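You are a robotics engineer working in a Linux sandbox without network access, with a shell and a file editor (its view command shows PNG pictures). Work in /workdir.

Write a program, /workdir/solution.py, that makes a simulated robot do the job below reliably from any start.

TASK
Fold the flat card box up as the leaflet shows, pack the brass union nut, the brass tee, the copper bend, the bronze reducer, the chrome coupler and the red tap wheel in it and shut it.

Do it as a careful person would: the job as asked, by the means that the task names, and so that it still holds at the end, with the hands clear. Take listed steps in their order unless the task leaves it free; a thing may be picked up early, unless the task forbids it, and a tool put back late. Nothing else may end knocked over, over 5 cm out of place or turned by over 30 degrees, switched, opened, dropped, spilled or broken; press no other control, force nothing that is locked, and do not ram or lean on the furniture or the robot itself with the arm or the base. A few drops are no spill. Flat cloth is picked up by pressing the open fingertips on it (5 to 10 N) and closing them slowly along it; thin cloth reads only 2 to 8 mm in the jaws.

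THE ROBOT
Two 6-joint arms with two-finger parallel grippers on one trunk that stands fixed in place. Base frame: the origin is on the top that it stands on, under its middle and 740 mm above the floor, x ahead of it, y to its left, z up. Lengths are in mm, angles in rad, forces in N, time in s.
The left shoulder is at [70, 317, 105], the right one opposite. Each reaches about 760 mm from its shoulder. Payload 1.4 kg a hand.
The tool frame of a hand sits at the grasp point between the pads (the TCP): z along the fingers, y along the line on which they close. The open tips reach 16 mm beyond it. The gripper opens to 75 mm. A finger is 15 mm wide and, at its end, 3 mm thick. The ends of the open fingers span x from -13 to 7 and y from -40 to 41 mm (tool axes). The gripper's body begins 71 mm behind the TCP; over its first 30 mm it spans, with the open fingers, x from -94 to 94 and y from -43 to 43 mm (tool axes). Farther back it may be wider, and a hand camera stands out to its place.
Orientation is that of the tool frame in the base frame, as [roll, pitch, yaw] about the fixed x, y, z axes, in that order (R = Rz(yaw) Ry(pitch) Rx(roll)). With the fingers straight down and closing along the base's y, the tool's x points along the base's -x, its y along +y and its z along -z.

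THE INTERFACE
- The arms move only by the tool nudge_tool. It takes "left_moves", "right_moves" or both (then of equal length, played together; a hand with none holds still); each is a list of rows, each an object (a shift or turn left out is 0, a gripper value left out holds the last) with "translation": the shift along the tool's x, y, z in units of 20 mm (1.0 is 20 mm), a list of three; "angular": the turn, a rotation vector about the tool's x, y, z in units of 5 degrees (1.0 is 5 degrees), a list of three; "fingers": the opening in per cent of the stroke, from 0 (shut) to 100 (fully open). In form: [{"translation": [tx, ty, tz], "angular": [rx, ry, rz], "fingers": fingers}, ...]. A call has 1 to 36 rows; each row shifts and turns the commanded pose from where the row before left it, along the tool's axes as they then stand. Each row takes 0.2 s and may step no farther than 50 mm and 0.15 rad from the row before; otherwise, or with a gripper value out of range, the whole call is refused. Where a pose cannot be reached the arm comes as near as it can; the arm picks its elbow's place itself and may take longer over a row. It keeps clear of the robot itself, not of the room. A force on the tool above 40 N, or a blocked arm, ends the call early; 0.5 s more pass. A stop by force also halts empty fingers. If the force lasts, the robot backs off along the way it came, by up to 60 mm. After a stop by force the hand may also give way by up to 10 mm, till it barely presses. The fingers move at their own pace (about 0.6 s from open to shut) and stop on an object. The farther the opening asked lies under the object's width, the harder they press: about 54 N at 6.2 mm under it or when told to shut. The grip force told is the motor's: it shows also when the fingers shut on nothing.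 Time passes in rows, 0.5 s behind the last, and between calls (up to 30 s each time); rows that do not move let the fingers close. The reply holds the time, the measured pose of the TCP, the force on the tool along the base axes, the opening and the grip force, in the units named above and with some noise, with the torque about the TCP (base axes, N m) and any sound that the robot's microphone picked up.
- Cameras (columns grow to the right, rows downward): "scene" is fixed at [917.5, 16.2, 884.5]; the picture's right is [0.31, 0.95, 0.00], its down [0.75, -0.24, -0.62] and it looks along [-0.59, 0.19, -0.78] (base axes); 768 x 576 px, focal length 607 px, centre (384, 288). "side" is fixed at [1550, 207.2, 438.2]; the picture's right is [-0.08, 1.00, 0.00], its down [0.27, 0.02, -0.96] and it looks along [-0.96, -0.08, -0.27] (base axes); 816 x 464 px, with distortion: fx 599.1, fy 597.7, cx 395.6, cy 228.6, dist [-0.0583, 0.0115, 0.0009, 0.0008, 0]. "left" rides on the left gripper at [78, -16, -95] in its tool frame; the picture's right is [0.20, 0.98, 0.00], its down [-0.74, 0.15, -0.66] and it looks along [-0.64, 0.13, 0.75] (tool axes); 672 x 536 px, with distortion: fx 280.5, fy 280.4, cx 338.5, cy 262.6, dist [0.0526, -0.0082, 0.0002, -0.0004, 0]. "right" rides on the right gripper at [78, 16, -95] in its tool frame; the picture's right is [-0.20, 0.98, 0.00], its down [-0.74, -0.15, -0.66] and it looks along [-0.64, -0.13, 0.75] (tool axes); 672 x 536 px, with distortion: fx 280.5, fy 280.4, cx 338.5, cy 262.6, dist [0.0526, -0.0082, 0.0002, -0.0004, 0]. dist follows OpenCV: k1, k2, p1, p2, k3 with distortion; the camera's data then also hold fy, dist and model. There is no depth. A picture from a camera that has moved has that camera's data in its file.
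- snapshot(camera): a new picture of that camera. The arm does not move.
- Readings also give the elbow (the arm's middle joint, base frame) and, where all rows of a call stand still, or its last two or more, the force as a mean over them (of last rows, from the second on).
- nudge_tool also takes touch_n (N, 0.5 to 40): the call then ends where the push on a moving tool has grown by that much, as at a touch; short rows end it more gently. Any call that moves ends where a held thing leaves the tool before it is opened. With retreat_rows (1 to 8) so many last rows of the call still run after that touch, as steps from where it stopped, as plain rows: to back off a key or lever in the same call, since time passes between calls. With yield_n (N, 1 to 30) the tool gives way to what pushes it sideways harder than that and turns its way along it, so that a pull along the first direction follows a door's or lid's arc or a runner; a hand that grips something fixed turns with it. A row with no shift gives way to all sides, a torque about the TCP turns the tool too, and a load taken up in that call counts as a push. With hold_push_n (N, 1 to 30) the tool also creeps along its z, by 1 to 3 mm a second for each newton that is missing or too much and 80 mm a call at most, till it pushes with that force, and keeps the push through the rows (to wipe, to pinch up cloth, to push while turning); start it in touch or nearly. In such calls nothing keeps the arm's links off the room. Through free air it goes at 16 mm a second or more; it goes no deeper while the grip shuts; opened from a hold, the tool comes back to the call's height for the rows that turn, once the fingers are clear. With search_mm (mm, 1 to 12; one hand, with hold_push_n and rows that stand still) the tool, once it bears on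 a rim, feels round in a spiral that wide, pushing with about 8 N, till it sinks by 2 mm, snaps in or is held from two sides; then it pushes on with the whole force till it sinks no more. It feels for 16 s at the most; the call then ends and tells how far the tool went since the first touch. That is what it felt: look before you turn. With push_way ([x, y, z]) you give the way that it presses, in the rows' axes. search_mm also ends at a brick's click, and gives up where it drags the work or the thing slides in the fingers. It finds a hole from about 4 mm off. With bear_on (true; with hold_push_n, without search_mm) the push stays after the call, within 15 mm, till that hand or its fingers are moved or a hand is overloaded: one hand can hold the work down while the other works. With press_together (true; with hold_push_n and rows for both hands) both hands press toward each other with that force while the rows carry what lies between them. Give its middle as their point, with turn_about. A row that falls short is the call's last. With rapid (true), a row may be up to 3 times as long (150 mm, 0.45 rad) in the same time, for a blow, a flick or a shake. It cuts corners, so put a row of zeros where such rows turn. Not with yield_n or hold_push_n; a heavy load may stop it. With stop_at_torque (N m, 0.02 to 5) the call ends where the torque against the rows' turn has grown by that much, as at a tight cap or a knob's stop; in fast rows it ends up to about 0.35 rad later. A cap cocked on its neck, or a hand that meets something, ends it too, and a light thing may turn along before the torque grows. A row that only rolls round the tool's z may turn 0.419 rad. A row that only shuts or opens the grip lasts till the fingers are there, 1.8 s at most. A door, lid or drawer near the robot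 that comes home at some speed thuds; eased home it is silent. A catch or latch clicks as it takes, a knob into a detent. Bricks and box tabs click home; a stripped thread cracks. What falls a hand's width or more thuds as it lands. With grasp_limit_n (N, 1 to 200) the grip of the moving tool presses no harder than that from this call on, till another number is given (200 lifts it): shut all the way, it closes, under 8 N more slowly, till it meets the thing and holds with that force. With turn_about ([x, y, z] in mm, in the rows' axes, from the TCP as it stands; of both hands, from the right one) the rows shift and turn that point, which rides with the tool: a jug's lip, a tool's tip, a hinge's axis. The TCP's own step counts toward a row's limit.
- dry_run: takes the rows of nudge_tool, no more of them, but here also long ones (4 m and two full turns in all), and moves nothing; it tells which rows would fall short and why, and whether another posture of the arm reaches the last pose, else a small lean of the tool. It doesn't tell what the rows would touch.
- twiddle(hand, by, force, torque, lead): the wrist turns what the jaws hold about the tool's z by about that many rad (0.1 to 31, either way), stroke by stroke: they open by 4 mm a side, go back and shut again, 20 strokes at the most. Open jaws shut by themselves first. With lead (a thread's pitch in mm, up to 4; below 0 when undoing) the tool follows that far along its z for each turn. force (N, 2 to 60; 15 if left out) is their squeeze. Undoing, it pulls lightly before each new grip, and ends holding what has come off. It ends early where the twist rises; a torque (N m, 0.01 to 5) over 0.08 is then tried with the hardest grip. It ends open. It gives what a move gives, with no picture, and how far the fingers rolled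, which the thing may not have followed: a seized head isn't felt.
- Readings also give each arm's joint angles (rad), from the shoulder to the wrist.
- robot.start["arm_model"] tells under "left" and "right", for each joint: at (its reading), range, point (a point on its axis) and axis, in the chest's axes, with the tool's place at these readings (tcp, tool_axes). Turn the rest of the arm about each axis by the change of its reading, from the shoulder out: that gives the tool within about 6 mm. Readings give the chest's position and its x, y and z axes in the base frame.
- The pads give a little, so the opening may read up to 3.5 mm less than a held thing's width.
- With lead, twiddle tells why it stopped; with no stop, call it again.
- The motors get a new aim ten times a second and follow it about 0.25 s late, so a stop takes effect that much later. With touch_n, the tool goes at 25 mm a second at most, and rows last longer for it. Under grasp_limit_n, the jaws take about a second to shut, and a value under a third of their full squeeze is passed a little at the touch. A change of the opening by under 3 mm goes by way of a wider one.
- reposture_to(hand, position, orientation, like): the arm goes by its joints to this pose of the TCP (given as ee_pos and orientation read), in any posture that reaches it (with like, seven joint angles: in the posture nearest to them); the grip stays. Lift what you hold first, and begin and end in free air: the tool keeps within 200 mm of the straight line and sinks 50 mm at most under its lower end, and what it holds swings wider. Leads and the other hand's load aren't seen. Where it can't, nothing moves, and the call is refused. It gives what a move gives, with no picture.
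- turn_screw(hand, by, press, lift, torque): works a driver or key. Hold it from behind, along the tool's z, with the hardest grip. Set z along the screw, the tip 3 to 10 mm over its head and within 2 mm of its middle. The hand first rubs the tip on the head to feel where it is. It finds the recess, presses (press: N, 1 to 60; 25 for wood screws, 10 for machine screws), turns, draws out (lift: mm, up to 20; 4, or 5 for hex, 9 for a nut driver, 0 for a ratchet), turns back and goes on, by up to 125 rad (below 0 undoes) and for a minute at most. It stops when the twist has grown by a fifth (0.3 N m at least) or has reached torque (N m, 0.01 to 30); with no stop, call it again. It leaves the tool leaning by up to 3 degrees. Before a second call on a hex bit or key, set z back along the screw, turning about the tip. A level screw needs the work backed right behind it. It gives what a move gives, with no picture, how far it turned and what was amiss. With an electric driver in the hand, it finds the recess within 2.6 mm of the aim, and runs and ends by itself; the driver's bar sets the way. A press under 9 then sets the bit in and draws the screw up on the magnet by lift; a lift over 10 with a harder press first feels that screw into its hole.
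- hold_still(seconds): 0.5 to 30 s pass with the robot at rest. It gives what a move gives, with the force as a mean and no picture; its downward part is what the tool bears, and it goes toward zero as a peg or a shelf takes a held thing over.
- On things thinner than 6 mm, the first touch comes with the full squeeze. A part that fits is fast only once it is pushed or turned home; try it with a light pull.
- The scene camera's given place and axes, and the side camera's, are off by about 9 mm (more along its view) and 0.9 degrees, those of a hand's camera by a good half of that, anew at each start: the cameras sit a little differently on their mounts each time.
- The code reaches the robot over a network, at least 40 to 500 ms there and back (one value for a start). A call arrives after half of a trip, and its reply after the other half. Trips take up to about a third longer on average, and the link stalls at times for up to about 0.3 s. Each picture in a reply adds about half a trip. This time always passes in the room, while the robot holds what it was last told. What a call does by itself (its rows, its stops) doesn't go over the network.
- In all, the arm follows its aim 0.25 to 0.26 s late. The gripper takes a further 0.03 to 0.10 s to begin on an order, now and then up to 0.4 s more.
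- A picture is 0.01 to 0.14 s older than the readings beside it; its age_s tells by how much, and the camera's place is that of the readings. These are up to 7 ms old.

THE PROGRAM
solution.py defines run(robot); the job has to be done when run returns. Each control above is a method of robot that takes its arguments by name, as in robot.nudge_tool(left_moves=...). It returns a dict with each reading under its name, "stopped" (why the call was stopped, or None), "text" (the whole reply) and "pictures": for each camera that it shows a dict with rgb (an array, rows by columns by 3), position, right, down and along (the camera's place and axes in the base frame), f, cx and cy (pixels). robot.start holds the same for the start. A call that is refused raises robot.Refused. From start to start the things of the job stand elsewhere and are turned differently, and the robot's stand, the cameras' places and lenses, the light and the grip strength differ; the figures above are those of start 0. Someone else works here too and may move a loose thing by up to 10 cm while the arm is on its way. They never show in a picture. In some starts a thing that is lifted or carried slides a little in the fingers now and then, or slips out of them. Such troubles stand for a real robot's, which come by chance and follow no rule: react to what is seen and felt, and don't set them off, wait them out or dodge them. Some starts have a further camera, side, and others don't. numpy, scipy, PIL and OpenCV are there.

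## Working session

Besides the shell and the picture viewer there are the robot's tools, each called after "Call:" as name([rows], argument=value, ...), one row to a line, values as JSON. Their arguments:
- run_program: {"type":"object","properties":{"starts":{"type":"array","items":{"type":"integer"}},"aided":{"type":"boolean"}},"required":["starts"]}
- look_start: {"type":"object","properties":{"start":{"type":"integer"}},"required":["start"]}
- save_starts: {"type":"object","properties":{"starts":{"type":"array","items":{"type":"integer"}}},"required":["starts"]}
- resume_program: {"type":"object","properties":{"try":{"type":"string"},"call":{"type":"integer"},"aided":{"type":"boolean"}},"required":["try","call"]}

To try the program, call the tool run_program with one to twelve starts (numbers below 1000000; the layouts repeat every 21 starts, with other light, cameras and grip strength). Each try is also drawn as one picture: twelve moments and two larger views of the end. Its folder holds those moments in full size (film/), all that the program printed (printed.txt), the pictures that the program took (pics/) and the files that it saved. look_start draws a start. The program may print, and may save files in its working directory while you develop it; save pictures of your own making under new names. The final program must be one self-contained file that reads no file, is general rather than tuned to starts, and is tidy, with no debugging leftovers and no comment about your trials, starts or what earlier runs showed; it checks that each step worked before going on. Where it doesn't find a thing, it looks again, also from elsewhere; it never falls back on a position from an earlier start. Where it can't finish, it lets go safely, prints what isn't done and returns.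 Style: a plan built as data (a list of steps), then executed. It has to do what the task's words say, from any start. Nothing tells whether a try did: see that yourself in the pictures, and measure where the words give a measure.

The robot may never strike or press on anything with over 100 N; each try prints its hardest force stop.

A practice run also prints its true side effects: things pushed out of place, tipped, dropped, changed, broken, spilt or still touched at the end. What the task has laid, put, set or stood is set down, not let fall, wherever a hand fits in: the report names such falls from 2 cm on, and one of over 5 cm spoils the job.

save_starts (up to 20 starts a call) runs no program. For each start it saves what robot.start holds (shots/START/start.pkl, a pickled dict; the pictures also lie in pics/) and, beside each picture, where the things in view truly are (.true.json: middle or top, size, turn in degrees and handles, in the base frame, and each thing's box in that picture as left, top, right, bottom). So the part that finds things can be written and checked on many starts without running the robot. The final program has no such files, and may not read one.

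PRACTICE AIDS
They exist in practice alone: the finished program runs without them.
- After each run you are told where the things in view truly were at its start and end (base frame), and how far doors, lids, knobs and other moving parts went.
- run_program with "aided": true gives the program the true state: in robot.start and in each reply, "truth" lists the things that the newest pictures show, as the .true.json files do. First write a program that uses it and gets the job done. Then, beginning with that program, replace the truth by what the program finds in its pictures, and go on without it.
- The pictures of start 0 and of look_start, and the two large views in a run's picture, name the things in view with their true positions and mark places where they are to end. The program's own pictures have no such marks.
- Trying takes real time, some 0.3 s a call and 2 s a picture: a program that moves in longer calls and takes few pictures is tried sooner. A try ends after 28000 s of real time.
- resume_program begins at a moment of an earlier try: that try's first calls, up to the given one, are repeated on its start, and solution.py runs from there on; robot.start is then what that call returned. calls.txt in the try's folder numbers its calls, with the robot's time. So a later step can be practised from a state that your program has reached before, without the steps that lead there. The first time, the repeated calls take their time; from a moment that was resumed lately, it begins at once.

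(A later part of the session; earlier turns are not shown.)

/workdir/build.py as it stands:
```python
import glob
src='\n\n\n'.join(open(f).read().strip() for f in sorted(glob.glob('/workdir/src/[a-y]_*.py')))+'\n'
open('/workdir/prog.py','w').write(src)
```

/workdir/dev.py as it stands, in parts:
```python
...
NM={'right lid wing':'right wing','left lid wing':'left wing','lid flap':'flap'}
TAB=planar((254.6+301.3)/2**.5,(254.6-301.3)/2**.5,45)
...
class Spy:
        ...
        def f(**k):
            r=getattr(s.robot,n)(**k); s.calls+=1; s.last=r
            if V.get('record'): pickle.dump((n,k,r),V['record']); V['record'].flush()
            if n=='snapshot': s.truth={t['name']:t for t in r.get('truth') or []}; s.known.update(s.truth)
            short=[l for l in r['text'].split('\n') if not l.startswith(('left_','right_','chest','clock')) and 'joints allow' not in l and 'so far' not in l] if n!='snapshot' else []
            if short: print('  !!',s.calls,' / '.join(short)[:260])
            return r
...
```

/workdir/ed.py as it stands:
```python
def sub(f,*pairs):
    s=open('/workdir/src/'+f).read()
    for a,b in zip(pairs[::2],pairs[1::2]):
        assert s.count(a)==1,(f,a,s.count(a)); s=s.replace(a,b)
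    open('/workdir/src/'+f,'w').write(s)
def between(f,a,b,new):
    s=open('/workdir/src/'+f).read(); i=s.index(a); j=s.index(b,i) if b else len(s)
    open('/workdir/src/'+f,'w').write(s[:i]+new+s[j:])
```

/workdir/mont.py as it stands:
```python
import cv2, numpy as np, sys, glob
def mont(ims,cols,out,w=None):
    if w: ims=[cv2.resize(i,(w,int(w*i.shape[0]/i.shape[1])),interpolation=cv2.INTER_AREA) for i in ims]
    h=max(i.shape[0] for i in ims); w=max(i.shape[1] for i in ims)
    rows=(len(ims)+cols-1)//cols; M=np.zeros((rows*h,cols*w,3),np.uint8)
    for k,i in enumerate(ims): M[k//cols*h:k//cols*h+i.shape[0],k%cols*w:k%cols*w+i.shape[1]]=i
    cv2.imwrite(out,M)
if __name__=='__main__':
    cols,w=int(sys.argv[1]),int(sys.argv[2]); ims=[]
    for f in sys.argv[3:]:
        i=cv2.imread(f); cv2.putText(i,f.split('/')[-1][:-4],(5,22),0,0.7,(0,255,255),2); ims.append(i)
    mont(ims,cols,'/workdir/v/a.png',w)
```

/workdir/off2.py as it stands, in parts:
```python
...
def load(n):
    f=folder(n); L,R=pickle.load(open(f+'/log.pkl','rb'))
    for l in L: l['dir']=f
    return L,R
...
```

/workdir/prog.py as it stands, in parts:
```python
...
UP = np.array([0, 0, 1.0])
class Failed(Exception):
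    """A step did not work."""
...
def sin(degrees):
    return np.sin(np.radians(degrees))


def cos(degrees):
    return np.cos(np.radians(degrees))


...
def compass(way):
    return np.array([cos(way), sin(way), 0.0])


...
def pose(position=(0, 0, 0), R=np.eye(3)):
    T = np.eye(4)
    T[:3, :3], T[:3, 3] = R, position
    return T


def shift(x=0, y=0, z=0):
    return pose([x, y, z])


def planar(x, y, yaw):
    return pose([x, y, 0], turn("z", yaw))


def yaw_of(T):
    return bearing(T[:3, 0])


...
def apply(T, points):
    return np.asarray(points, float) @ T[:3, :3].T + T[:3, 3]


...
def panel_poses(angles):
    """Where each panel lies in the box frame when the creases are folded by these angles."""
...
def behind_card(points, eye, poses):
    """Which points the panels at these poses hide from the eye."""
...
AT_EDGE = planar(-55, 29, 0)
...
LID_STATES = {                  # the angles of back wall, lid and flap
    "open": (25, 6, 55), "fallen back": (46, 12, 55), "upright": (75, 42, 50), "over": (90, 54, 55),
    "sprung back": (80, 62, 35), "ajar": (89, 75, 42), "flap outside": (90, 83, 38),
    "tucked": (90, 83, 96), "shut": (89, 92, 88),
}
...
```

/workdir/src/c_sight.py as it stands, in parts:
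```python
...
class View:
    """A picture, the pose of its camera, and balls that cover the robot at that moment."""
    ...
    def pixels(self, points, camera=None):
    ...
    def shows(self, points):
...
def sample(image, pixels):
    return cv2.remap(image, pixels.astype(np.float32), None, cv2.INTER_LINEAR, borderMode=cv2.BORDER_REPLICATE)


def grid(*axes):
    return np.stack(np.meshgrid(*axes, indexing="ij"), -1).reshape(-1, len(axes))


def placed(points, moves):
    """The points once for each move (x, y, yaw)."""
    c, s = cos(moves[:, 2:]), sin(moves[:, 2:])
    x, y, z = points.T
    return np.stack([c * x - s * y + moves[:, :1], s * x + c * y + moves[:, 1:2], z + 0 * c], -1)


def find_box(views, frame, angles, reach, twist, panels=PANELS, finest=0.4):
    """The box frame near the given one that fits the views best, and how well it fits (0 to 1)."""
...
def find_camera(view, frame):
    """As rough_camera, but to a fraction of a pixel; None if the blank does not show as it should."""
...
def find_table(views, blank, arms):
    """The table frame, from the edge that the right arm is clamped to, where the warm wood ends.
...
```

```bash
cd /workdir; grep -h "find_table" runs/082*/dev.txt runs/080*/dev.txt runs/079*/printed.txt | cut -c16-40 | paste - - ; sed -n '1,/STEP 3 /p' runs/082_start1022/dev.txt | grep -v "view " | cut -c1-200; python3 mont.py 4 400 runs/082_start1022/views/00{2,3,4,5,6,7,8,9}.png
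```

```text
 (-0.9 -4.9 -0.1) 1.4s	 (-7.6 -3.7 -0.9) 1.0s
 (-11.8 -5.3 -1.4) 1.6s	 (-9.3 -5.2 -1.1) 1.0s
 (4.0 9.5 0.5) 1.5s	 (8.0 9.3 1.0) 1.1s
 (-14.1 1.5 -1.7) 1.6s	 (-12.5 0.9 -1.5) 1.1s
 (40.4 17.0 5.1) 1.5s	 (44.3 18.4 5.6) 1.1s
 (-2.5 1.4 -0.3) 1.4s	 (-0.0 2.6 -0.0) 1.2s
 (-6.7 -7.1 -0.8) 1.3s	 (-5.1 -7.7 -0.6) 1.3s
 (-4.3 -9.0 -0.5) 1.3s	 (-11.8 -7.4 -1.4) 1.3s
 (-2.5 9.5 -0.3) 1.5s	 (-0.0 8.7 -0.0) 1.1s
 (4.8 11.2 0.6) 1.8s	 (4.0 10.4 0.5) 2.0s
 (-11.7 -6.4 -1.4) 1.9s	 (-10.9 -5.7 -1.3) 2.1s
 (3.2 -2.3 0.4) 1.9s	 (0.7 -1.6 0.1) 1.9s
 (3.5 -0.3 0.4) 1.8s	 (3.5 0.7 0.4) 1.8s
 (-9.2 -4.3 -1.1) 1.6s	 (-7.6 -3.9 -0.9) 1.8s
 (7.1 9.4 0.9) 2.0s	 (6.6 -2.2 0.8) 1.8s
 (6.6 -2.2 0.8) 1.7s	 (-3.3 3.8 -0.4) 1.9s
 (-4.1 3.1 -0.5) 1.7s	 (4.0 11.4 0.5) 1.7s
 (4.9 10.2 0.6) 1.7s	 (7.4 -5.6 0.9) 1.6s
 (28.0 -1.6 3.4) 1.7s	 (12.1 6.3 1.5) 1.7s
 (12.9 7.1 1.6) 1.8s	 (-0.9 6.8 -0.1) 2.0s
 (-0.1 6.5 -0.0) 2.0s	 (0.8 7.3 0.1) 1.8s
 (2.4 6.8 0.3) 1.8s	 (-4.9 8.3 -0.6) 1.9s
 (-3.3 7.8 -0.4) 1.8s	
STEP 0 find the box call 0 t 0 real 0 mem 108
     search_box (-96.3 210.2 -12.4) q0.29 1.6s
     search_box (-96.1 210.9 -12.0) q0.26 1.7s
     fit_arms (-76.7 203.1 -13.4) misses [0.5 0.9 0.8 0.8 0.9 0.5 0.3 1.1] 0.5s
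     find_table (40.4 17.0 5.1) 1.5s
STEP 1 slide it to the table's edge call 32 t 50 real 80 mem 233
     find_box (-73.1 96.8 -13.5) q0.45 0.3s
     find_box (-60.2 34.7 -5.8) q0.37 0.4s
     find_box (-58.7 28.9 -2.3) q0.36 0.4s
STEP 2 measure the arms against it call 53 t 84 real 143 mem 233
     fit_arms (-99.9 196.0 -18.1) (-56.1 31.4 -1.7) misses [0.6 0.7 1.  1.  1.2 0.5 0.8 0.9 0.7 0.8 0.9 1.  0.9 1.2 1.  0.4 0.5 1.3 0.8 1.3] 1.2s
     find_table (44.3 18.4 5.6) 1.1s
STEP 3 raise the left side call 93 t 153 real 237 mem 305
```

View /workdir/v/a.png

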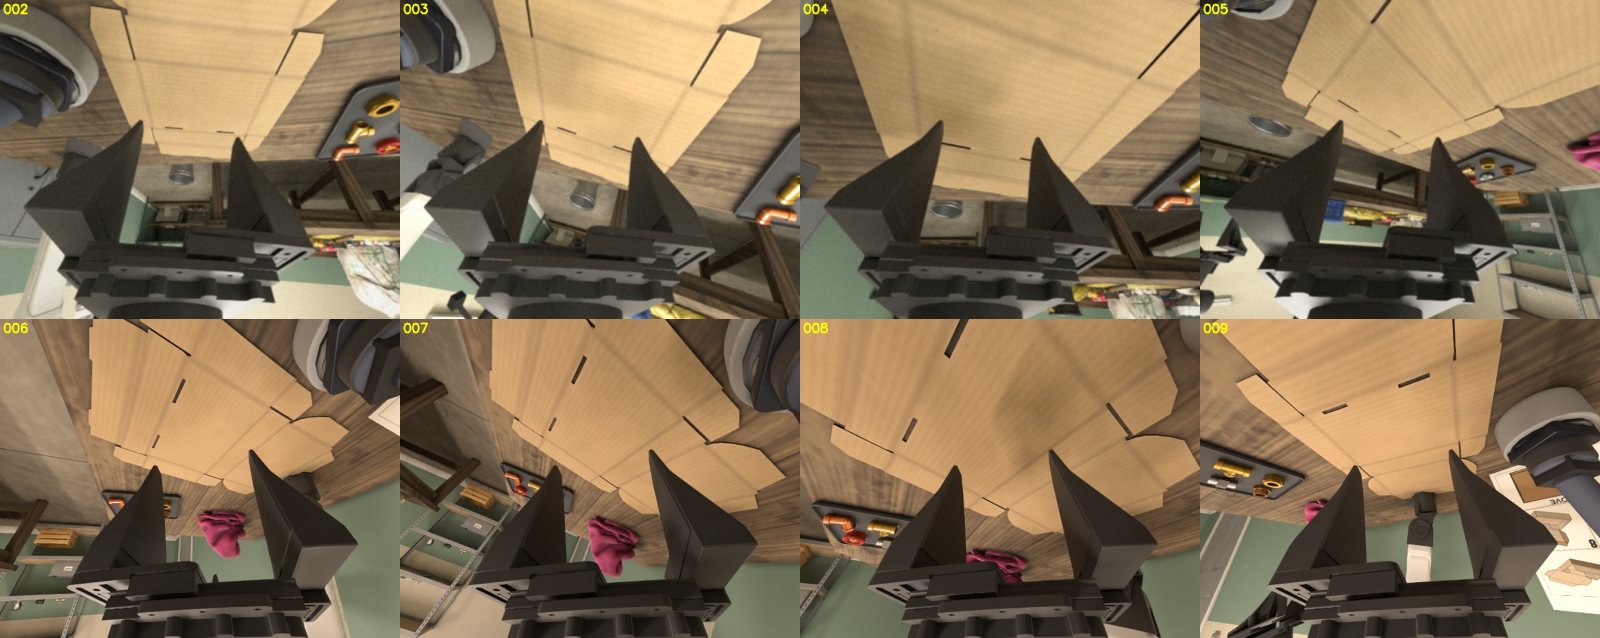

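```bash
cd /workdir; cat > tb1.py <<'E'
"table-edge dataset: the first views of each run with the cameras as found"
import sys,glob; sys.path.insert(0,'/workdir')
from dev import *
class Rb: start=pickle.load(open('/workdir/shots/3/start.pkl','rb'))
V['verbose']=False; D={}
for d in sorted(glob.glob('runs/08[02]*')+glob.glob('runs/079*')):
    try: L,R=pickle.load(open(d+'/log.pkl','rb')); M=pickle.load(open(d+'/marks.pkl','rb'))
    except Exception: continue
    if 3 not in M: continue
    st=pickle.loads(M[1])[0]; vs=[]; arms=pickle.loads(M[3])[0]['arms']; blank=pickle.loads(M[3])[0]['placements'][0]
    for v in L:
        if v['step']!=0 or v['cam']=='scene': continue
        p=dict(v['pic']); p['rgb']=cv2.imread(d+'/views/%03d.png'%v['file'])[:,:,::-1]; w=View(p,v['pose'],v['balls']); c=find_camera(w,v['box'])
        if c is not None: vs.append((p,blank@c,v['balls'],v['cam']))
    t=L[1]['truth']['flat card box']; true=blank@inv(planar(*t['centre'][:2],t['yaw']))@TAB
    D[d[5:]]=(vs,blank,arms,true)
pickle.dump(D,open('tb.pkl','wb'))
E
python3 tb1.py; cat > tb2.py <<'E'
import sys,glob; sys.path.insert(0,'/workdir')
from dev import *
V['verbose']=False; D=pickle.load(open('tb.pkl','rb')); ims=[]
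for n,(vs,blank,arms,true) in D.items():
    views=[View(*v[:3]) for v in vs]; T=prog.find_table(views,blank,arms); E=inv(true)@T
    print(n,len(vs),'at u=-200: %.1f, u=100: %.1f, yaw %.1f'%(*[apply(E,[u,0,0])[1] for u in(-200,100)],yaw_of(E)),'foot v %.1f'%apply(inv(true),arms['right'].foot)[1])
    if n.endswith(tuple(sys.argv[1:])):
        for w in views:
            im=np.uint8(w.rgb).copy()
            for F,c in ((T,(255,0,0)),(true,(0,255,0))):
                P=apply(F,grid(np.linspace(-330,330,34),[0],[0]))
                for p in w.pixels(P)[w.shows(P)]: cv2.circle(im,tuple(map(int,p)),2,c,-1)
            ims.append(im[:330])
if ims: ims+=[ims[0]*0]*(-len(ims)%3); cv2.imwrite('v/a.png',cv2.resize(np.vstack([np.hstack(ims[i:i+3]) for i in range(0,len(ims),3)]),None,fx=.8,fy=.8)[:,:,::-1])
E
python3 tb2.py 1022
```

```text
079_start1 8 at u=-200: 0.0, u=100: -2.1, yaw -0.4 foot v 42.7
079_start13 8 at u=-200: -6.5, u=100: 5.8, yaw 2.3 foot v 58.4
079_start17 8 at u=-200: -0.4, u=100: 2.0, yaw 0.5 foot v 49.7
079_start2 8 at u=-200: -0.5, u=100: -0.6, yaw -0.0 foot v 39.6
079_start5 8 at u=-200: -0.5, u=100: -2.0, yaw -0.3 foot v 42.6
079_start8 8 at u=-200: 1.0, u=100: -1.0, yaw -0.4 foot v 38.4
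080_start1 8 at u=-200: 0.6, u=100: -2.2, yaw -0.5 foot v 42.8
080_start10 8 at u=-200: 0.8, u=100: -0.4, yaw -0.2 foot v 44.6
080_start11 8 at u=-200: -0.5, u=100: -0.3, yaw 0.0 foot v 48.4
080_start3 8 at u=-200: 0.5, u=100: -0.8, yaw -0.3 foot v 50.5
080_start4 7 at u=-200: -0.6, u=100: -0.8, yaw -0.1 foot v 43.6
080_start7 8 at u=-200: 0.4, u=100: -0.7, yaw -0.2 foot v 56.3
080_start9 8 at u=-200: 2.1, u=100: -2.7, yaw -0.9 foot v 45.6
082_start1008 7 at u=-200: -1.2, u=100: 0.2, yaw 0.3 foot v 41.7
082_start1012 8 at u=-200: -1.4, u=100: -2.3, yaw -0.2 foot v 43.3
082_start1014 8 at u=-200: -0.3, u=100: -1.1, yaw -0.2 foot v 45.3
082_start1020 8 at u=-200: 1.6, u=100: -1.6, yaw -0.6 foot v 38.8
082_start1022 8 at u=-200: -6.3, u=100: 28.1, yaw 6.6 foot v 36.9
082_start1023 8 at u=-200: 0.4, u=100: -0.8, yaw -0.2 foot v 45.4
082_start1024 8 at u=-200: -1.0, u=100: -0.2, yaw 0.1 foot v 48.5
082_start1026 7 at u=-200: -0.1, u=100: 0.8, yaw 0.2 foot v 43.2
082_start1027 8 at u=-200: 1.2, u=100: -2.8, yaw -0.8 foot v 42.1
```

View /workdir/v/a.png

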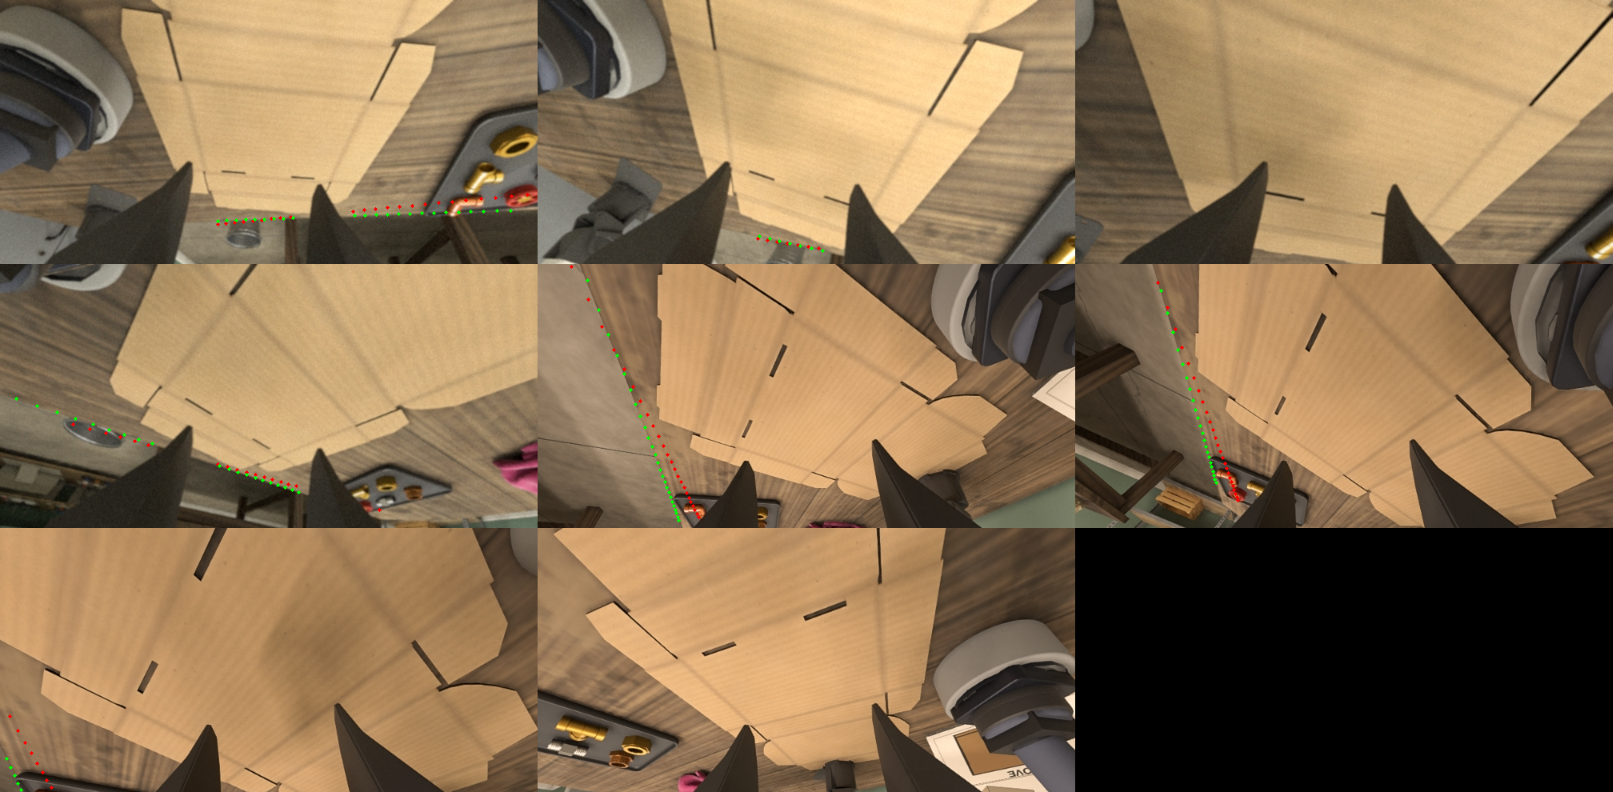

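```bash
cd /workdir; cat > tb1.py <<'E'
"table-edge dataset: the first views of each run with the cameras as found"
import sys,glob; sys.path.insert(0,'/workdir')
from dev import *
V['verbose']=False; D={}
for d in sorted(glob.glob('runs/08[02]*')+glob.glob('runs/079*')):
    try: L,R=pickle.load(open(d+'/log.pkl','rb')); M=pickle.load(open(d+'/marks.pkl','rb'))
    except Exception: continue
    if 3 not in M: continue
    st=pickle.loads(M[3])[0]; vs=[]; arms=st['arms']; P=st['placements']
    for v in L:
        if v['step'] not in (0,2) or v['cam']=='scene': continue
        p=dict(v['pic']); p['rgb']=cv2.imread(d+'/views/%03d.png'%v['file'])[:,:,::-1]; w=View(p,v['pose'],v['balls']); c=find_camera(w,v['box']); p['rgb']=d+'/views/%03d.png'%v['file']
        if c is not None: vs.append((p,P[v['step']//2]@c,v['balls'],v['step']//2))
    t=L[1]['truth']['flat card box']; true=P[0]@inv(planar(*t['centre'][:2],t['yaw']))@TAB
    t=[v for v in L if v['step']==2][-1]['known']['flat card box']; true2=P[1]@inv(planar(*t['centre'][:2],t['yaw']))@TAB
    D[d[5:]]=(vs,P,arms,true,true2)
pickle.dump(D,open('tb.pkl','wb'))
E
python3 tb1.py; cat > /tmp/e.py <<'E'
import sys; sys.path.insert(0,'/workdir')
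from ed import *
between('c_sight.py','def find_table(',None,'''def find_table(sights, arms):
    """The table frame, from the edge that the right arm is clamped to, where the warm wood ends.

    A sight is a view and the frame of the blank in it. The origin lies abreast of the left arm.
    """
    way, distance, foot, flat = -20, 60, arms["right"].foot, panel_poses({})
    for ways, distances, gap in ((np.arange(-70, 71, 1.5), np.arange(-48, 49, 6.0), 9),
                                 (np.arange(-10, 10.1, 0.5), np.arange(-40, 41, 2.0), 3.5),
                                 (np.arange(-1, 1.1, 0.1), np.arange(-8, 8.1, 1.0), 2.5)):
        lines = grid(way + ways, distance + distances)
        outward = np.c_[cos(lines[:, 0]), sin(lines[:, 0])]
        moves = np.c_[foot[:2] + lines[:, 1:] * outward, lines[:, 0]]
        spots = np.array([placed(grid([side], np.linspace(100, 750, 28), [0]), moves) for side in (-gap, gap)])
        score = np.zeros(len(lines))
        for view, blank in sights:
            shown = np.vstack([view.shows(part).all(0) for part in np.array_split(spots, 20, axis=1)])
            shown[shown] = ~behind_card(apply(inv(blank), spots[0][shown]), 1000 * UP, flat)
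            inner, outer = view.pixels(spots)
            nearness = np.minimum(norm(np.gradient(inner, axis=1), axis=-1) / 20, 1)
            step = np.clip(sample(view.warmth, inner) - sample(view.warmth, outer), -0.15, 0.15)
            above = outward @ (view.pose[:2, 3] - foot[:2]) < lines[:, 1]
            score += (step * nearness * shown).sum(1) * above
        way, distance = lines[score.argmax()]
    if score.max() < 0.7:
        raise Failed("the table's edge is not to be seen")
    table = planar(*(foot + distance * compass(way))[:2], way + 90)
    return table @ shift(x=apply(inv(table), arms["left"].foot)[0])
''')
between('f_blank.py','    views = []\n    for s in rig.sightings','\n\ndef find_blank','''    sights = []
    for s in rig.sightings:
        if s.camera is not None:
            s.view.pose = frames[s.placement] @ s.camera
            sights.append((s.view, frames[s.placement]))
    rig.table = find_table(sights, rig.arms)
''')
E
python3 /tmp/e.py; python3 build.py; cat > tb2.py <<'E'
import sys,glob; sys.path.insert(0,'/workdir')
from dev import *
V['verbose']=False; D=pickle.load(open('tb.pkl','rb'))
def pr(f,e,a):
    if e=='return' and f.f_code.co_name=='find_table': V['s']=f.f_locals['score'].max()
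for n,(vs,P,arms,true,true2) in D.items():
    S=[(View({**v[0],'rgb':cv2.imread(v[0]['rgb'])[:,:,::-1]},*v[1:3]),P[v[3]]) for v in vs]; o=n[4:]
    for ss,tr in (([s for s,v in zip(S,vs) if v[3]==0],true),(S,true2)):
        t=time.time(); sys.setprofile(pr); T=prog.find_table(ss,arms); sys.setprofile(None); E=inv(tr)@T
        o+=' | %.1f %.1f yaw %.1f s%.1f %.0fs'%(*[apply(E,[u,0,0])[1] for u in(-200,100)],yaw_of(E),V['s'],time.time()-t)
    print(o)
E
python3 tb2.py
```

```text
start1 | 0.0 -2.1 yaw -0.4 s10.2 2s | -1.6 -1.7 yaw -0.0 s18.8 4s
start13 | 2.6 -2.5 yaw -1.0 s2.8 1s | -2.3 -1.4 yaw 0.2 s7.2 3s
start17 | -0.4 2.0 yaw 0.5 s7.9 1s | 0.3 -0.8 yaw -0.2 s15.6 3s
start2 | -0.5 -0.6 yaw -0.0 s11.0 1s | -0.6 -2.1 yaw -0.3 s18.6 3s
start5 | 0.1 -1.9 yaw -0.4 s4.0 1s | -0.9 -2.0 yaw -0.2 s11.3 3s
start8 | 1.8 -1.7 yaw -0.7 s2.2 1s | -0.2 -2.6 yaw -0.5 s8.2 3s
start1 | 0.6 -2.2 yaw -0.5 s10.1 1s | -0.2 -2.0 yaw -0.3 s18.5 3s
start10 | 0.8 -0.4 yaw -0.2 s10.1 1s | 0.2 -2.4 yaw -0.5 s18.0 3s
start11 | -0.5 -0.3 yaw 0.0 s7.0 1s | 1.2 -1.6 yaw -0.5 s13.7 3s
start3 | 0.5 -0.8 yaw -0.3 s4.0 1s | -0.5 -2.0 yaw -0.3 s10.8 3s
start4 | -0.6 -0.8 yaw -0.1 s6.7 1s | -0.8 -1.4 yaw -0.1 s13.1 3s
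start7 | 0.4 -0.7 yaw -0.2 s3.2 1s | -0.5 -1.2 yaw -0.1 s10.2 3s
start9 | 3.9 -4.0 yaw -1.5 s3.0 1s | -0.6 -2.4 yaw -0.4 s9.2 3s
start1008 | -1.2 0.2 yaw 0.3 s2.6 1s | -0.9 -1.7 yaw -0.2 s9.8 3s
start1012 | -0.7 -2.2 yaw -0.3 s5.5 1s | -2.1 -0.4 yaw 0.3 s13.9 3s
start1014 | -0.3 -1.1 yaw -0.2 s4.5 1s | -0.2 -1.5 yaw -0.2 s11.3 3s
start1020 | 1.6 -1.6 yaw -0.6 s9.3 1s | -0.9 -0.3 yaw 0.1 s16.2 3s
start1022 | -1.8 1.3 yaw 0.6 s3.8 1s | -1.1 -1.0 yaw 0.0 s8.8 3s
start1023 | 0.4 -0.8 yaw -0.2 s4.7 1s | 0.5 -1.7 yaw -0.4 s11.0 3s
start1024 | -1.0 -0.2 yaw 0.1 s4.0 1s | 0.8 -2.9 yaw -0.7 s10.3 3s
start1026 | -0.7 0.7 yaw 0.3 s2.9 1s | -1.9 -1.1 yaw 0.2 s9.4 3s
start1027 | 1.2 -2.8 yaw -0.8 s3.7 1s | -1.9 -1.5 yaw 0.1 s10.8 3s
```

```bash
cd /workdir; cat > /tmp/q.py <<'E'
import sys,glob; sys.path.insert(0,'/workdir')
from dev import *
for d in sorted(glob.glob('runs/08[02]*')+glob.glob('runs/079*')):
    try: M=pickle.load(open(d+'/marks.pkl','rb'))
    except Exception: continue
    if 14 not in M: continue
    o=d[9:]
    for s in (3,4,5,8,11,12,13):
        st=pickle.loads(M[s])[0]; E=inv(st['table']@AT_EDGE)@st['box']; o+=' |%3.0f%3.0f%5.1f'%(E[0,3],E[1,3],yaw_of(E))
    print(o)
E
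python3 /tmp/q.py; sed -n '/STEP 29 /,/STEP 30 /p' runs/082_start1014/dev.txt | cut -c1-110
```

```text
start1 | -1  1 -1.0 | -0  2 -0.8 |  2  1 -0.5 |  4  4  0.5 |  6  4  0.3 |  7  2  0.2 |  5 -2 -0.3
start13 |-21  0 -4.0 |-21  2 -3.6 |-19  1 -3.6 |-16  4 -2.6 |-14  4 -2.6 |-14  1 -3.1 |-14  0 -3.5
start17 |  0 -1  0.2 |  0  0  0.5 |  3 -1  0.7 |  3  1  1.4 |  4  2  1.2 |  5 -1  0.9 |  6 -3  0.9
start2 | -2 -1 -1.6 |  0  1 -1.3 |  0 -3 -1.4 |  3 -0 -0.4 |  7  2  0.1 |  5  0 -0.3 |  6 -5 -0.9
start5 |  1  3  1.3 |  1  5  1.6 |  4  2  1.5 |  6  4  2.0 |  6  5  2.3 |  5  2  2.0 |  5 -1  2.1
start8 |  1  2 -0.8 |  1  5 -0.5 | -0  1 -0.3 |  2  1  0.5 |  6  6  0.5 |  6  4  0.2 |  8 -2  0.2
start1 | -1  1 -1.6 | -0  2 -1.2 |  0  1 -1.1 |  4  7  0.6 |  6  6  0.6 |  6  2  0.4 |  7 -1  0.1
start10 |  2 -1  0.6 |  1  1  1.1 |  4 -1  0.4 |  7  1  1.4 |  9  2  1.9 |  7 -1  1.3 | 10 -4  1.1
start11 | -1  1 -1.3 | -1  1 -0.8 |  6  2 -0.8 |  8  3 -0.3 |  6  2  0.1 |  4 -2 -0.4 |  5 -4 -0.8
start3 |  0 -0 -0.5 | -1  0 -0.2 |  6 -1 -0.2 |  9  3  0.8 |  7  2  0.7 |  5 -0  0.5 |  8 -3  0.7
start4 |  1 -1 -0.9 |  1  1 -0.4 |  2 -2 -0.5 |  5  2  0.5 |  6  1  0.3 |  3 -3  0.1 |  4 -6 -0.4
start7 | -1  1 -1.3 | -1  1 -0.9 |  4  2 -0.8 |  8  4  0.1 |  7  4 -0.1 |  6  5 -0.4 |  6  0 -1.4
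start9 |  4 -1 -0.3 |  4  1  0.2 |  8 -1 -0.3 | 12 -0  0.7 | 14  1  1.2 | 13 -3  0.7 | 14 -6 -0.0
start1008 |  4 -3 -0.7 |  2 -1 -0.6 |  8 -3 -0.4 |  8 -0  0.1 |  6  0 -0.1 |  6 -1 -0.4 |  6 -5 -1.1
start1012 | -3 -1 -0.2 | -1  1  0.3 | -1 -0  0.1 |  3  2  0.8 |  3  1  0.8 |  2 -0  0.3 |  2 -3 -0.4
start1014 | -2  1 -1.4 | -2  3 -0.9 | -0  2 -0.9 |  4  4  0.5 |  6  7  0.3 |  5  3 -0.0 |  7  2  0.1
start1020 | -3  2 -1.9 | -3  4 -1.6 |  1  2 -1.4 |  2  3 -0.9 |  3  3 -0.9 |  2  3 -1.3 |  3 -0 -2.3
start1022 | -5  2 -2.2 | -5  4 -2.0 | -2  1 -2.2 |  1  3 -1.5 |  0  5 -1.2 | -0  3 -1.7 | -0 -2 -2.4
start1023 |  0 -4  1.3 | -0 -1  1.7 |  1 -6  1.5 |  4 -3  2.5 |  5  0  2.8 |  3 -2  2.5 |  5 -3  2.0
start1024 | -1  0 -1.1 | -1  2 -0.8 |  1  1 -0.9 |  7  4  0.4 |  7  4  0.7 |  5  0  0.1 |  8 -1  0.1
start1026 |  3  2 -2.0 |  4  5 -1.6 |  5  2 -1.6 |  9  4 -1.0 |  7  4 -1.1 |  7 -2 -0.8 |  6 -2 -1.5
start1027 | -2 -3 -2.5 | -2 -1 -2.3 | -0 -4 -2.1 |  5 -1 -1.1 |  7  0 -1.0 |  4 -4 -1.5 |  5 -9 -2.0
STEP 29 swing the lid over call 445 t 835 real 1431 mem 599
   view 100 l true (-52.4 51.0 -1.0) rw=
   view 101 r true (-52.4 51.0 -1.0) wt=
     find_box (-56.9 52.4 -0.2) q0.24 0.1s
     find_box (-56.8 52.7 -0.4) q0.24 0.2s
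     find_box (-56.9 52.4 -0.2) q0.00 0.0s
     find_box (-56.9 52.4 -0.2) q0.00 0.0s
   view 102 l true (-66.5 116.0 -44.0) i
   view 103 r true (-66.5 116.0 -44.0) i
     find_box (-73.8 118.0 -44.2) q0.30 0.1s
     find_box (-74.6 118.8 -44.7) q0.33 0.2s
   view 104 l true (-66.5 116.0 -44.0) w
   view 105 r true (-66.5 116.0 -44.0) w
     find_box (-72.6 116.5 -42.5) q0.24 0.1s
     find_box (-73.7 120.2 -44.7) q0.26 0.2s
   view 106 s true (-66.5 116.0 -44.0) l
   view 107 l true (-66.5 116.0 -44.0) l
   view 108 r true (-66.5 116.0 -44.0) l
     find_box (-74.3 120.8 -43.8) q0.12 0.5s
     find_box (-74.2 120.7 -43.8) q0.14 0.6s
     find_box (-103.3 123.0 -38.5) q0.11 0.5s
     find_box (-74.8 119.9 -44.1) q0.20 0.4s
     find_box (-74.2 119.3 -44.1) q0.19 0.3s
     find_box (-76.3 121.3 -43.8) q0.16 0.3s
     find_box (-74.1 120.6 -43.5) q0.10 0.4s
     find_box (-74.1 120.6 -43.8) q0.17 0.4s
     find_box (-74.9 120.0 -44.1) q0.18 0.5s
     find_box (-52.3 76.1 -24.8) q0.05 0.5s
     find_box (-10.5 53.7 -32.2) q0.05 0.4s
     find_box (32.6 40.5 -20.0) q0.03 0.4s
     find_box (-93.2 106.5 -42.5) q0.14 0.3s
     find_box (-10.1 50.2 -34.1) q0.06 0.3s
     find_box (-36.6 -28.1 -43.6) q0.08 0.4s
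     find_box (-56.9 -57.8 -55.5) q0.04 0.4s
     find_box (33.0 41.3 -21.8) q0.05 0.3s
     find_box (17.2 38.4 -38.7) q0.07 0.4s
  CHECK False bw 30/90.8 lid 0/50.2 f 56/52.8
Not yet done: swing the lid over.
   view 109 l true (-67.2 115.3 -44.0) w
   view 110 r true (-67.2 115.3 -44.0) w
     find_box (-74.0 117.2 -43.8) q0.15 0.1s
     find_box (2.2 95.7 -29.4) q0.06 0.3s
   view 111 s true (-67.2 115.3 -44.0) w
     search_box (65.3 226.1 136.3) q0.32 1.6s
   view 112 l true (-67.2 115.3 -44.0) w
  !! 478 right hand out of reach, approached as far as the arm can: row 21 (row 21: the arm would meet the oth
Trouble in the step 'swing the lid over': an arm could not reach its pose.
   view 113 s true (-66.5 116.0 -44.0) f
   view 114 l true (-66.5 116.0 -44.0) f
   view 115 r true (-66.5 116.0 -44.0) f
     find_box (34.6 238.8 135.6) q0.07 0.8s
     find_box (42.6 247.6 134.0) q0.04 0.8s
     find_box (48.4 251.8 137.3) q0.13 0.5s
     find_box (40.1 241.8 137.6) q0.08 0.6s
     find_box (48.7 250.6 136.0) q0.10 0.5s
     find_box (39.4 243.9 136.0) q0.08 0.6s
     find_box (47.6 252.6 135.3) q0.09 0.6s
     find_box (47.7 252.5 135.3) q0.09 0.6s
     find_box (57.6 261.4 134.6) q0.07 0.7s
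     find_box (38.2 251.1 131.2) q0.06 0.6s
     find_box (74.9 334.4 118.0) q0.09 0.5s
     find_box (230.1 201.2 155.2) q0.05 0.4s
     find_box (90.5 330.5 107.0) q0.07 0.4s
     find_box (88.2 328.5 107.5) q0.06 0.4s
     find_box (94.6 334.2 107.5) q0.06 0.4s
     find_box (91.1 324.0 104.0) q0.08 0.4s
     find_box (100.3 325.4 108.1) q0.07 0.4s
     find_box (70.5 362.2 128.8) q0.07 0.4s
  CHECK False bw 30/36.1 lid 0/19.9 f 56/48.7
   view 116 l true (-66.5 116.0 -44.0) f
   view 117 r true (-61.6 118.2 -41.0) f
     find_box (61.6 232.4 135.0) q0.02 0.1s
     find_box (54.8 351.1 127.3) q0.03 0.2s
   view 118 s true (-61.6 118.2 -41.0) f
     search_box (-68.7 120.3 -40.9) q0.41 2.1s
   view 119 l true (-61.6 118.2 -41.0) f
   view 120 r true (-61.6 118.2 -41.0) w
     find_box (-68.6 118.8 -41.2) q0.33 0.1s
     find_box (-68.6 118.4 -41.3) q0.33 0.3s
     find_box (-68.6 118.8 -41.2) q0.00 0.0s
     find_box (-68.6 118.8 -41.2) q0.00 0.0s
   view 121 l true (-63.0 115.3 -41.0) f
   view 122 r true (-63.0 115.3 -41.0) f
     find_box (-71.2 117.6 -40.3) q0.25 0.1s
     find_box (-71.0 117.5 -40.4) q0.25 0.2s
   view 123 s true (-62.3 116.0 -41.0) l
   view 124 l true (-62.3 116.0 -41.0) l
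   view 125 r true (-62.3 116.0 -41.0) l
     find_box (-70.8 121.2 -40.3) q0.11 0.6s
     find_box (-65.5 125.8 -41.0) q0.10 0.6s
     find_box (-76.9 126.3 -40.7) q0.15 0.4s
     find_box (-69.3 119.9 -40.3) q0.24 0.4s
     find_box (-93.8 115.7 -39.7) q0.15 0.3s
     find_box (-69.0 124.9 -41.7) q0.18 0.3s
     find_box (-67.5 123.5 -41.0) q0.11 0.4s
     find_box (-70.8 121.2 -40.0) q0.17 0.4s
     find_box (-70.8 121.2 -40.0) q0.17 0.5s
  CHECK True bw 90/85.0 lid 54/60.7 f 55/44.4
STEP 30 tuck the flap in call 510 t 976 real 1723 mem 599
```

```bash
cd /workdir; cat > ls1.py <<'E'
"lid-state dataset: view triples of steps 29-31"
import sys,glob; sys.path.insert(0,'/workdir')
from dev import *
V['verbose']=False
def load():
  for d in sorted(glob.glob('runs/08*')+glob.glob('runs/079*')):
    try: L,R=pickle.load(open(d+'/log.pkl','rb'))
    except Exception: continue
    for i in range(len(L)-2):
        if L[i]['step']>=29 and [v['cam'] for v in L[i:i+3]]==['scene','left','right'] and L[i+2]['call']-L[i]['call']<6:
            K={}
            for v in L[i:i+3]: K.update({NM.get(n[14:],n[14:]):t['now'] for n,t in v['truth'].items() if 'now' in t})
            yield d,i,L[i]['step'],[View({**v['pic'],'rgb':cv2.imread(d+'/views/%03d.png'%v['file'])[:,:,::-1]},v['pose'],v['balls']) for v in L[i:i+3]],L[i]['box'],L[i]['angles'],[K.get(n,-1) for n in('back wall','lid','flap')]
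if __name__=='__main__':
  print(list(LID_STATES))
  for d,i,s,views,box,angles,K in load():
    q=[prog.find_box(views,box,{**angles,**dict(zip(("back wall","lid","flap"),a))},32,4,finest=0.9)[1] for a in LID_STATES.values()]
    print(d[14:],i,s,'%d %d %d'%tuple(K),' '.join('%2.0f'%(100*x) for x in q),list(LID_STATES)[np.argmax(q)],flush=True)
E
python3 ls1.py
```

```text
['open', 'fallen back', 'upright', 'over', 'sprung back', 'ajar', 'flap outside', 'tucked', 'shut']
13 108 29 90 51 52 14 15 17 28 30 15 16 20 20 sprung back
13 111 30 90 83 47 11 12 15 16 18 17 32 24 15 flap outside
13 114 30 86 87 90 25 24 28 25 32 22 33 42 36 tucked
13 117 31 87 95 82 24 24 23 26 26 23 27 37 46 shut
17 103 29 90 51 52 11 15 17 24 22 15 17 20 20 over
17 106 30 90 85 36  9 10 14 14 16 11 24 18 15 flap outside
17 109 30 86 88 89 17 18 24 24 25 14 24 31 27 tucked
17 112 31 87 95 82 20 20 19 26 25 23 25 32 41 shut
2 105 29 90 53 52 10 14 13 29 20 23 18 18 16 over
2 108 30 89 87 92 21 22 25 21 25 21 23 33 34 shut
2 111 31 87 95 84 23 24 22 23 23 25 27 36 43 shut
5 105 29 90 53 52 10 11 11 29 18 21 13 19 18 over
5 108 30 88 89 89 17 16 19 19 21 11 14 23 26 shut
5 111 31 87 95 84 18 19 15 19 19 19 24 25 37 shut
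8 111 29 90 52 53 10 12 12 24 19 17 13 15 17 over
8 114 30 88 91 88 18 17 17 20 19 16 17 22 30 shut
8 117 31 88 94 84 16 16 15 20 17 22 23 27 35 shut
1 108 29 90 54 51 12 16 15 34 21 25 20 22 19 over
1 111 30 89 88 91 22 24 26 26 26 17 23 30 36 shut
1 114 31 88 94 85 23 26 23 29 24 28 29 37 44 shut
10 105 29 90 53 51 11 14 12 31 21 20 22 23 19 over
10 108 30 88 91 88 22 24 25 23 25 17 19 30 39 shut
10 111 31 88 94 85 21 22 20 28 26 24 26 33 42 shut
11 104 29 90 52 52 10 11  8 26 22 20 13 19 19 over
11 107 30 88 89 90 18 17 18 23 25 17 20 28 33 shut
11 110 31 87 95 84 17 18 14 20 23 21 26 29 36 shut
3 104 29 90 51 52 13 17 15 30 26 21 20 22 20 over
3 107 30 88 90 89 25 27 28 23 27 19 24 31 41 shut
3 110 31 88 94 85 23 25 23 27 27 27 30 37 46 shut
7 105 29 90 52 51 13 17 17 30 21 20 22 24 22 over
7 108 30 89 90 89 23 24 30 24 28 20 20 31 39 shut
7 111 31 88 94 85 22 21 21 24 25 26 28 34 42 shut
9 104 29 90 52 51 12 16 12 32 21 20 18 22 19 over
9 107 30 89 90 89 26 27 28 24 29 20 19 33 43 shut
9 110 31 88 94 84 24 26 24 24 26 25 28 36 46 shut
1008 107 29 90 50 52 11 14 13 26 21 17 17 19 19 over
1008 110 30 89 87 91 21 22 25 20 27 17 20 30 35 shut
1008 113 31 87 95 84 23 23 22 23 27 26 29 37 42 shut
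1012 106 29 90 52 52  9 12  8 27 20 18 14 18 17 over
1012 109 30 88 88 91 16 16 18 19 19 14 18 26 27 shut
1012 112 31 87 95 84 18 19 15 20 17 21 27 30 39 shut
1014 106 29 90 50 52 12 14 11 20 19 16 10 17 18 over
1014 113 29 36 19 48  7  4 13  8 10  8  9  9  7 upright
1014 118 29 3 13 44  8  8 10  8  9 10  9  9  8 upright
1014 123 29 85 60 44 11 10 15 24 15 18 11 17 17 over
1014 126 30 87 92 87 22 22 23 24 27 12 14 24 39 shut
1014 129 31 87 95 83 22 21 15 22 26 18 25 30 39 shut
1020 105 29 90 50 52 12 16 17 29 24 23 20 23 21 over
1020 108 30 89 84 93 18 18 25 28 25 22 30 40 31 tucked
1020 111 31 87 95 84 20 22 23 29 25 26 28 34 44 shut
1022 123 29 90 52 51 11 15 15 29 20 20 19 21 22 over
1022 126 30 88 89 90 18 20 25 22 25 19 23 28 34 shut
1022 129 31 87 95 84 19 21 21 26 26 24 26 31 41 shut
1023 107 29 90 52 52 12 15 15 32 19 23 21 22 20 over
1023 110 30 88 89 90 19 22 22 23 24 20 23 30 33 shut
1023 113 31 87 95 84 21 23 22 27 24 26 28 35 43 shut
1024 110 29 90 55 52 11 15 13 25 20 21 19 23 22 over
1024 113 30 90 87 92 17 19 23 22 24 16 22 29 31 shut
1024 116 31 88 94 84 21 22 22 27 25 26 27 35 44 shut
1026 105 29 90 51 52 10 14 18 24 21 20 17 20 20 over
1026 108 30 88 89 90 18 20 23 21 25 18 18 26 29 shut
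1026 111 31 87 95 84 20 22 19 24 28 25 30 32 37 shut
1027 103 29 90 52 52 11 14 16 28 24 23 20 24 22 over
1027 106 30 87 89 89 22 23 28 24 28 18 22 33 36 shut
1027 109 31 87 95 82 22 22 22 27 25 24 28 34 43 shut
```

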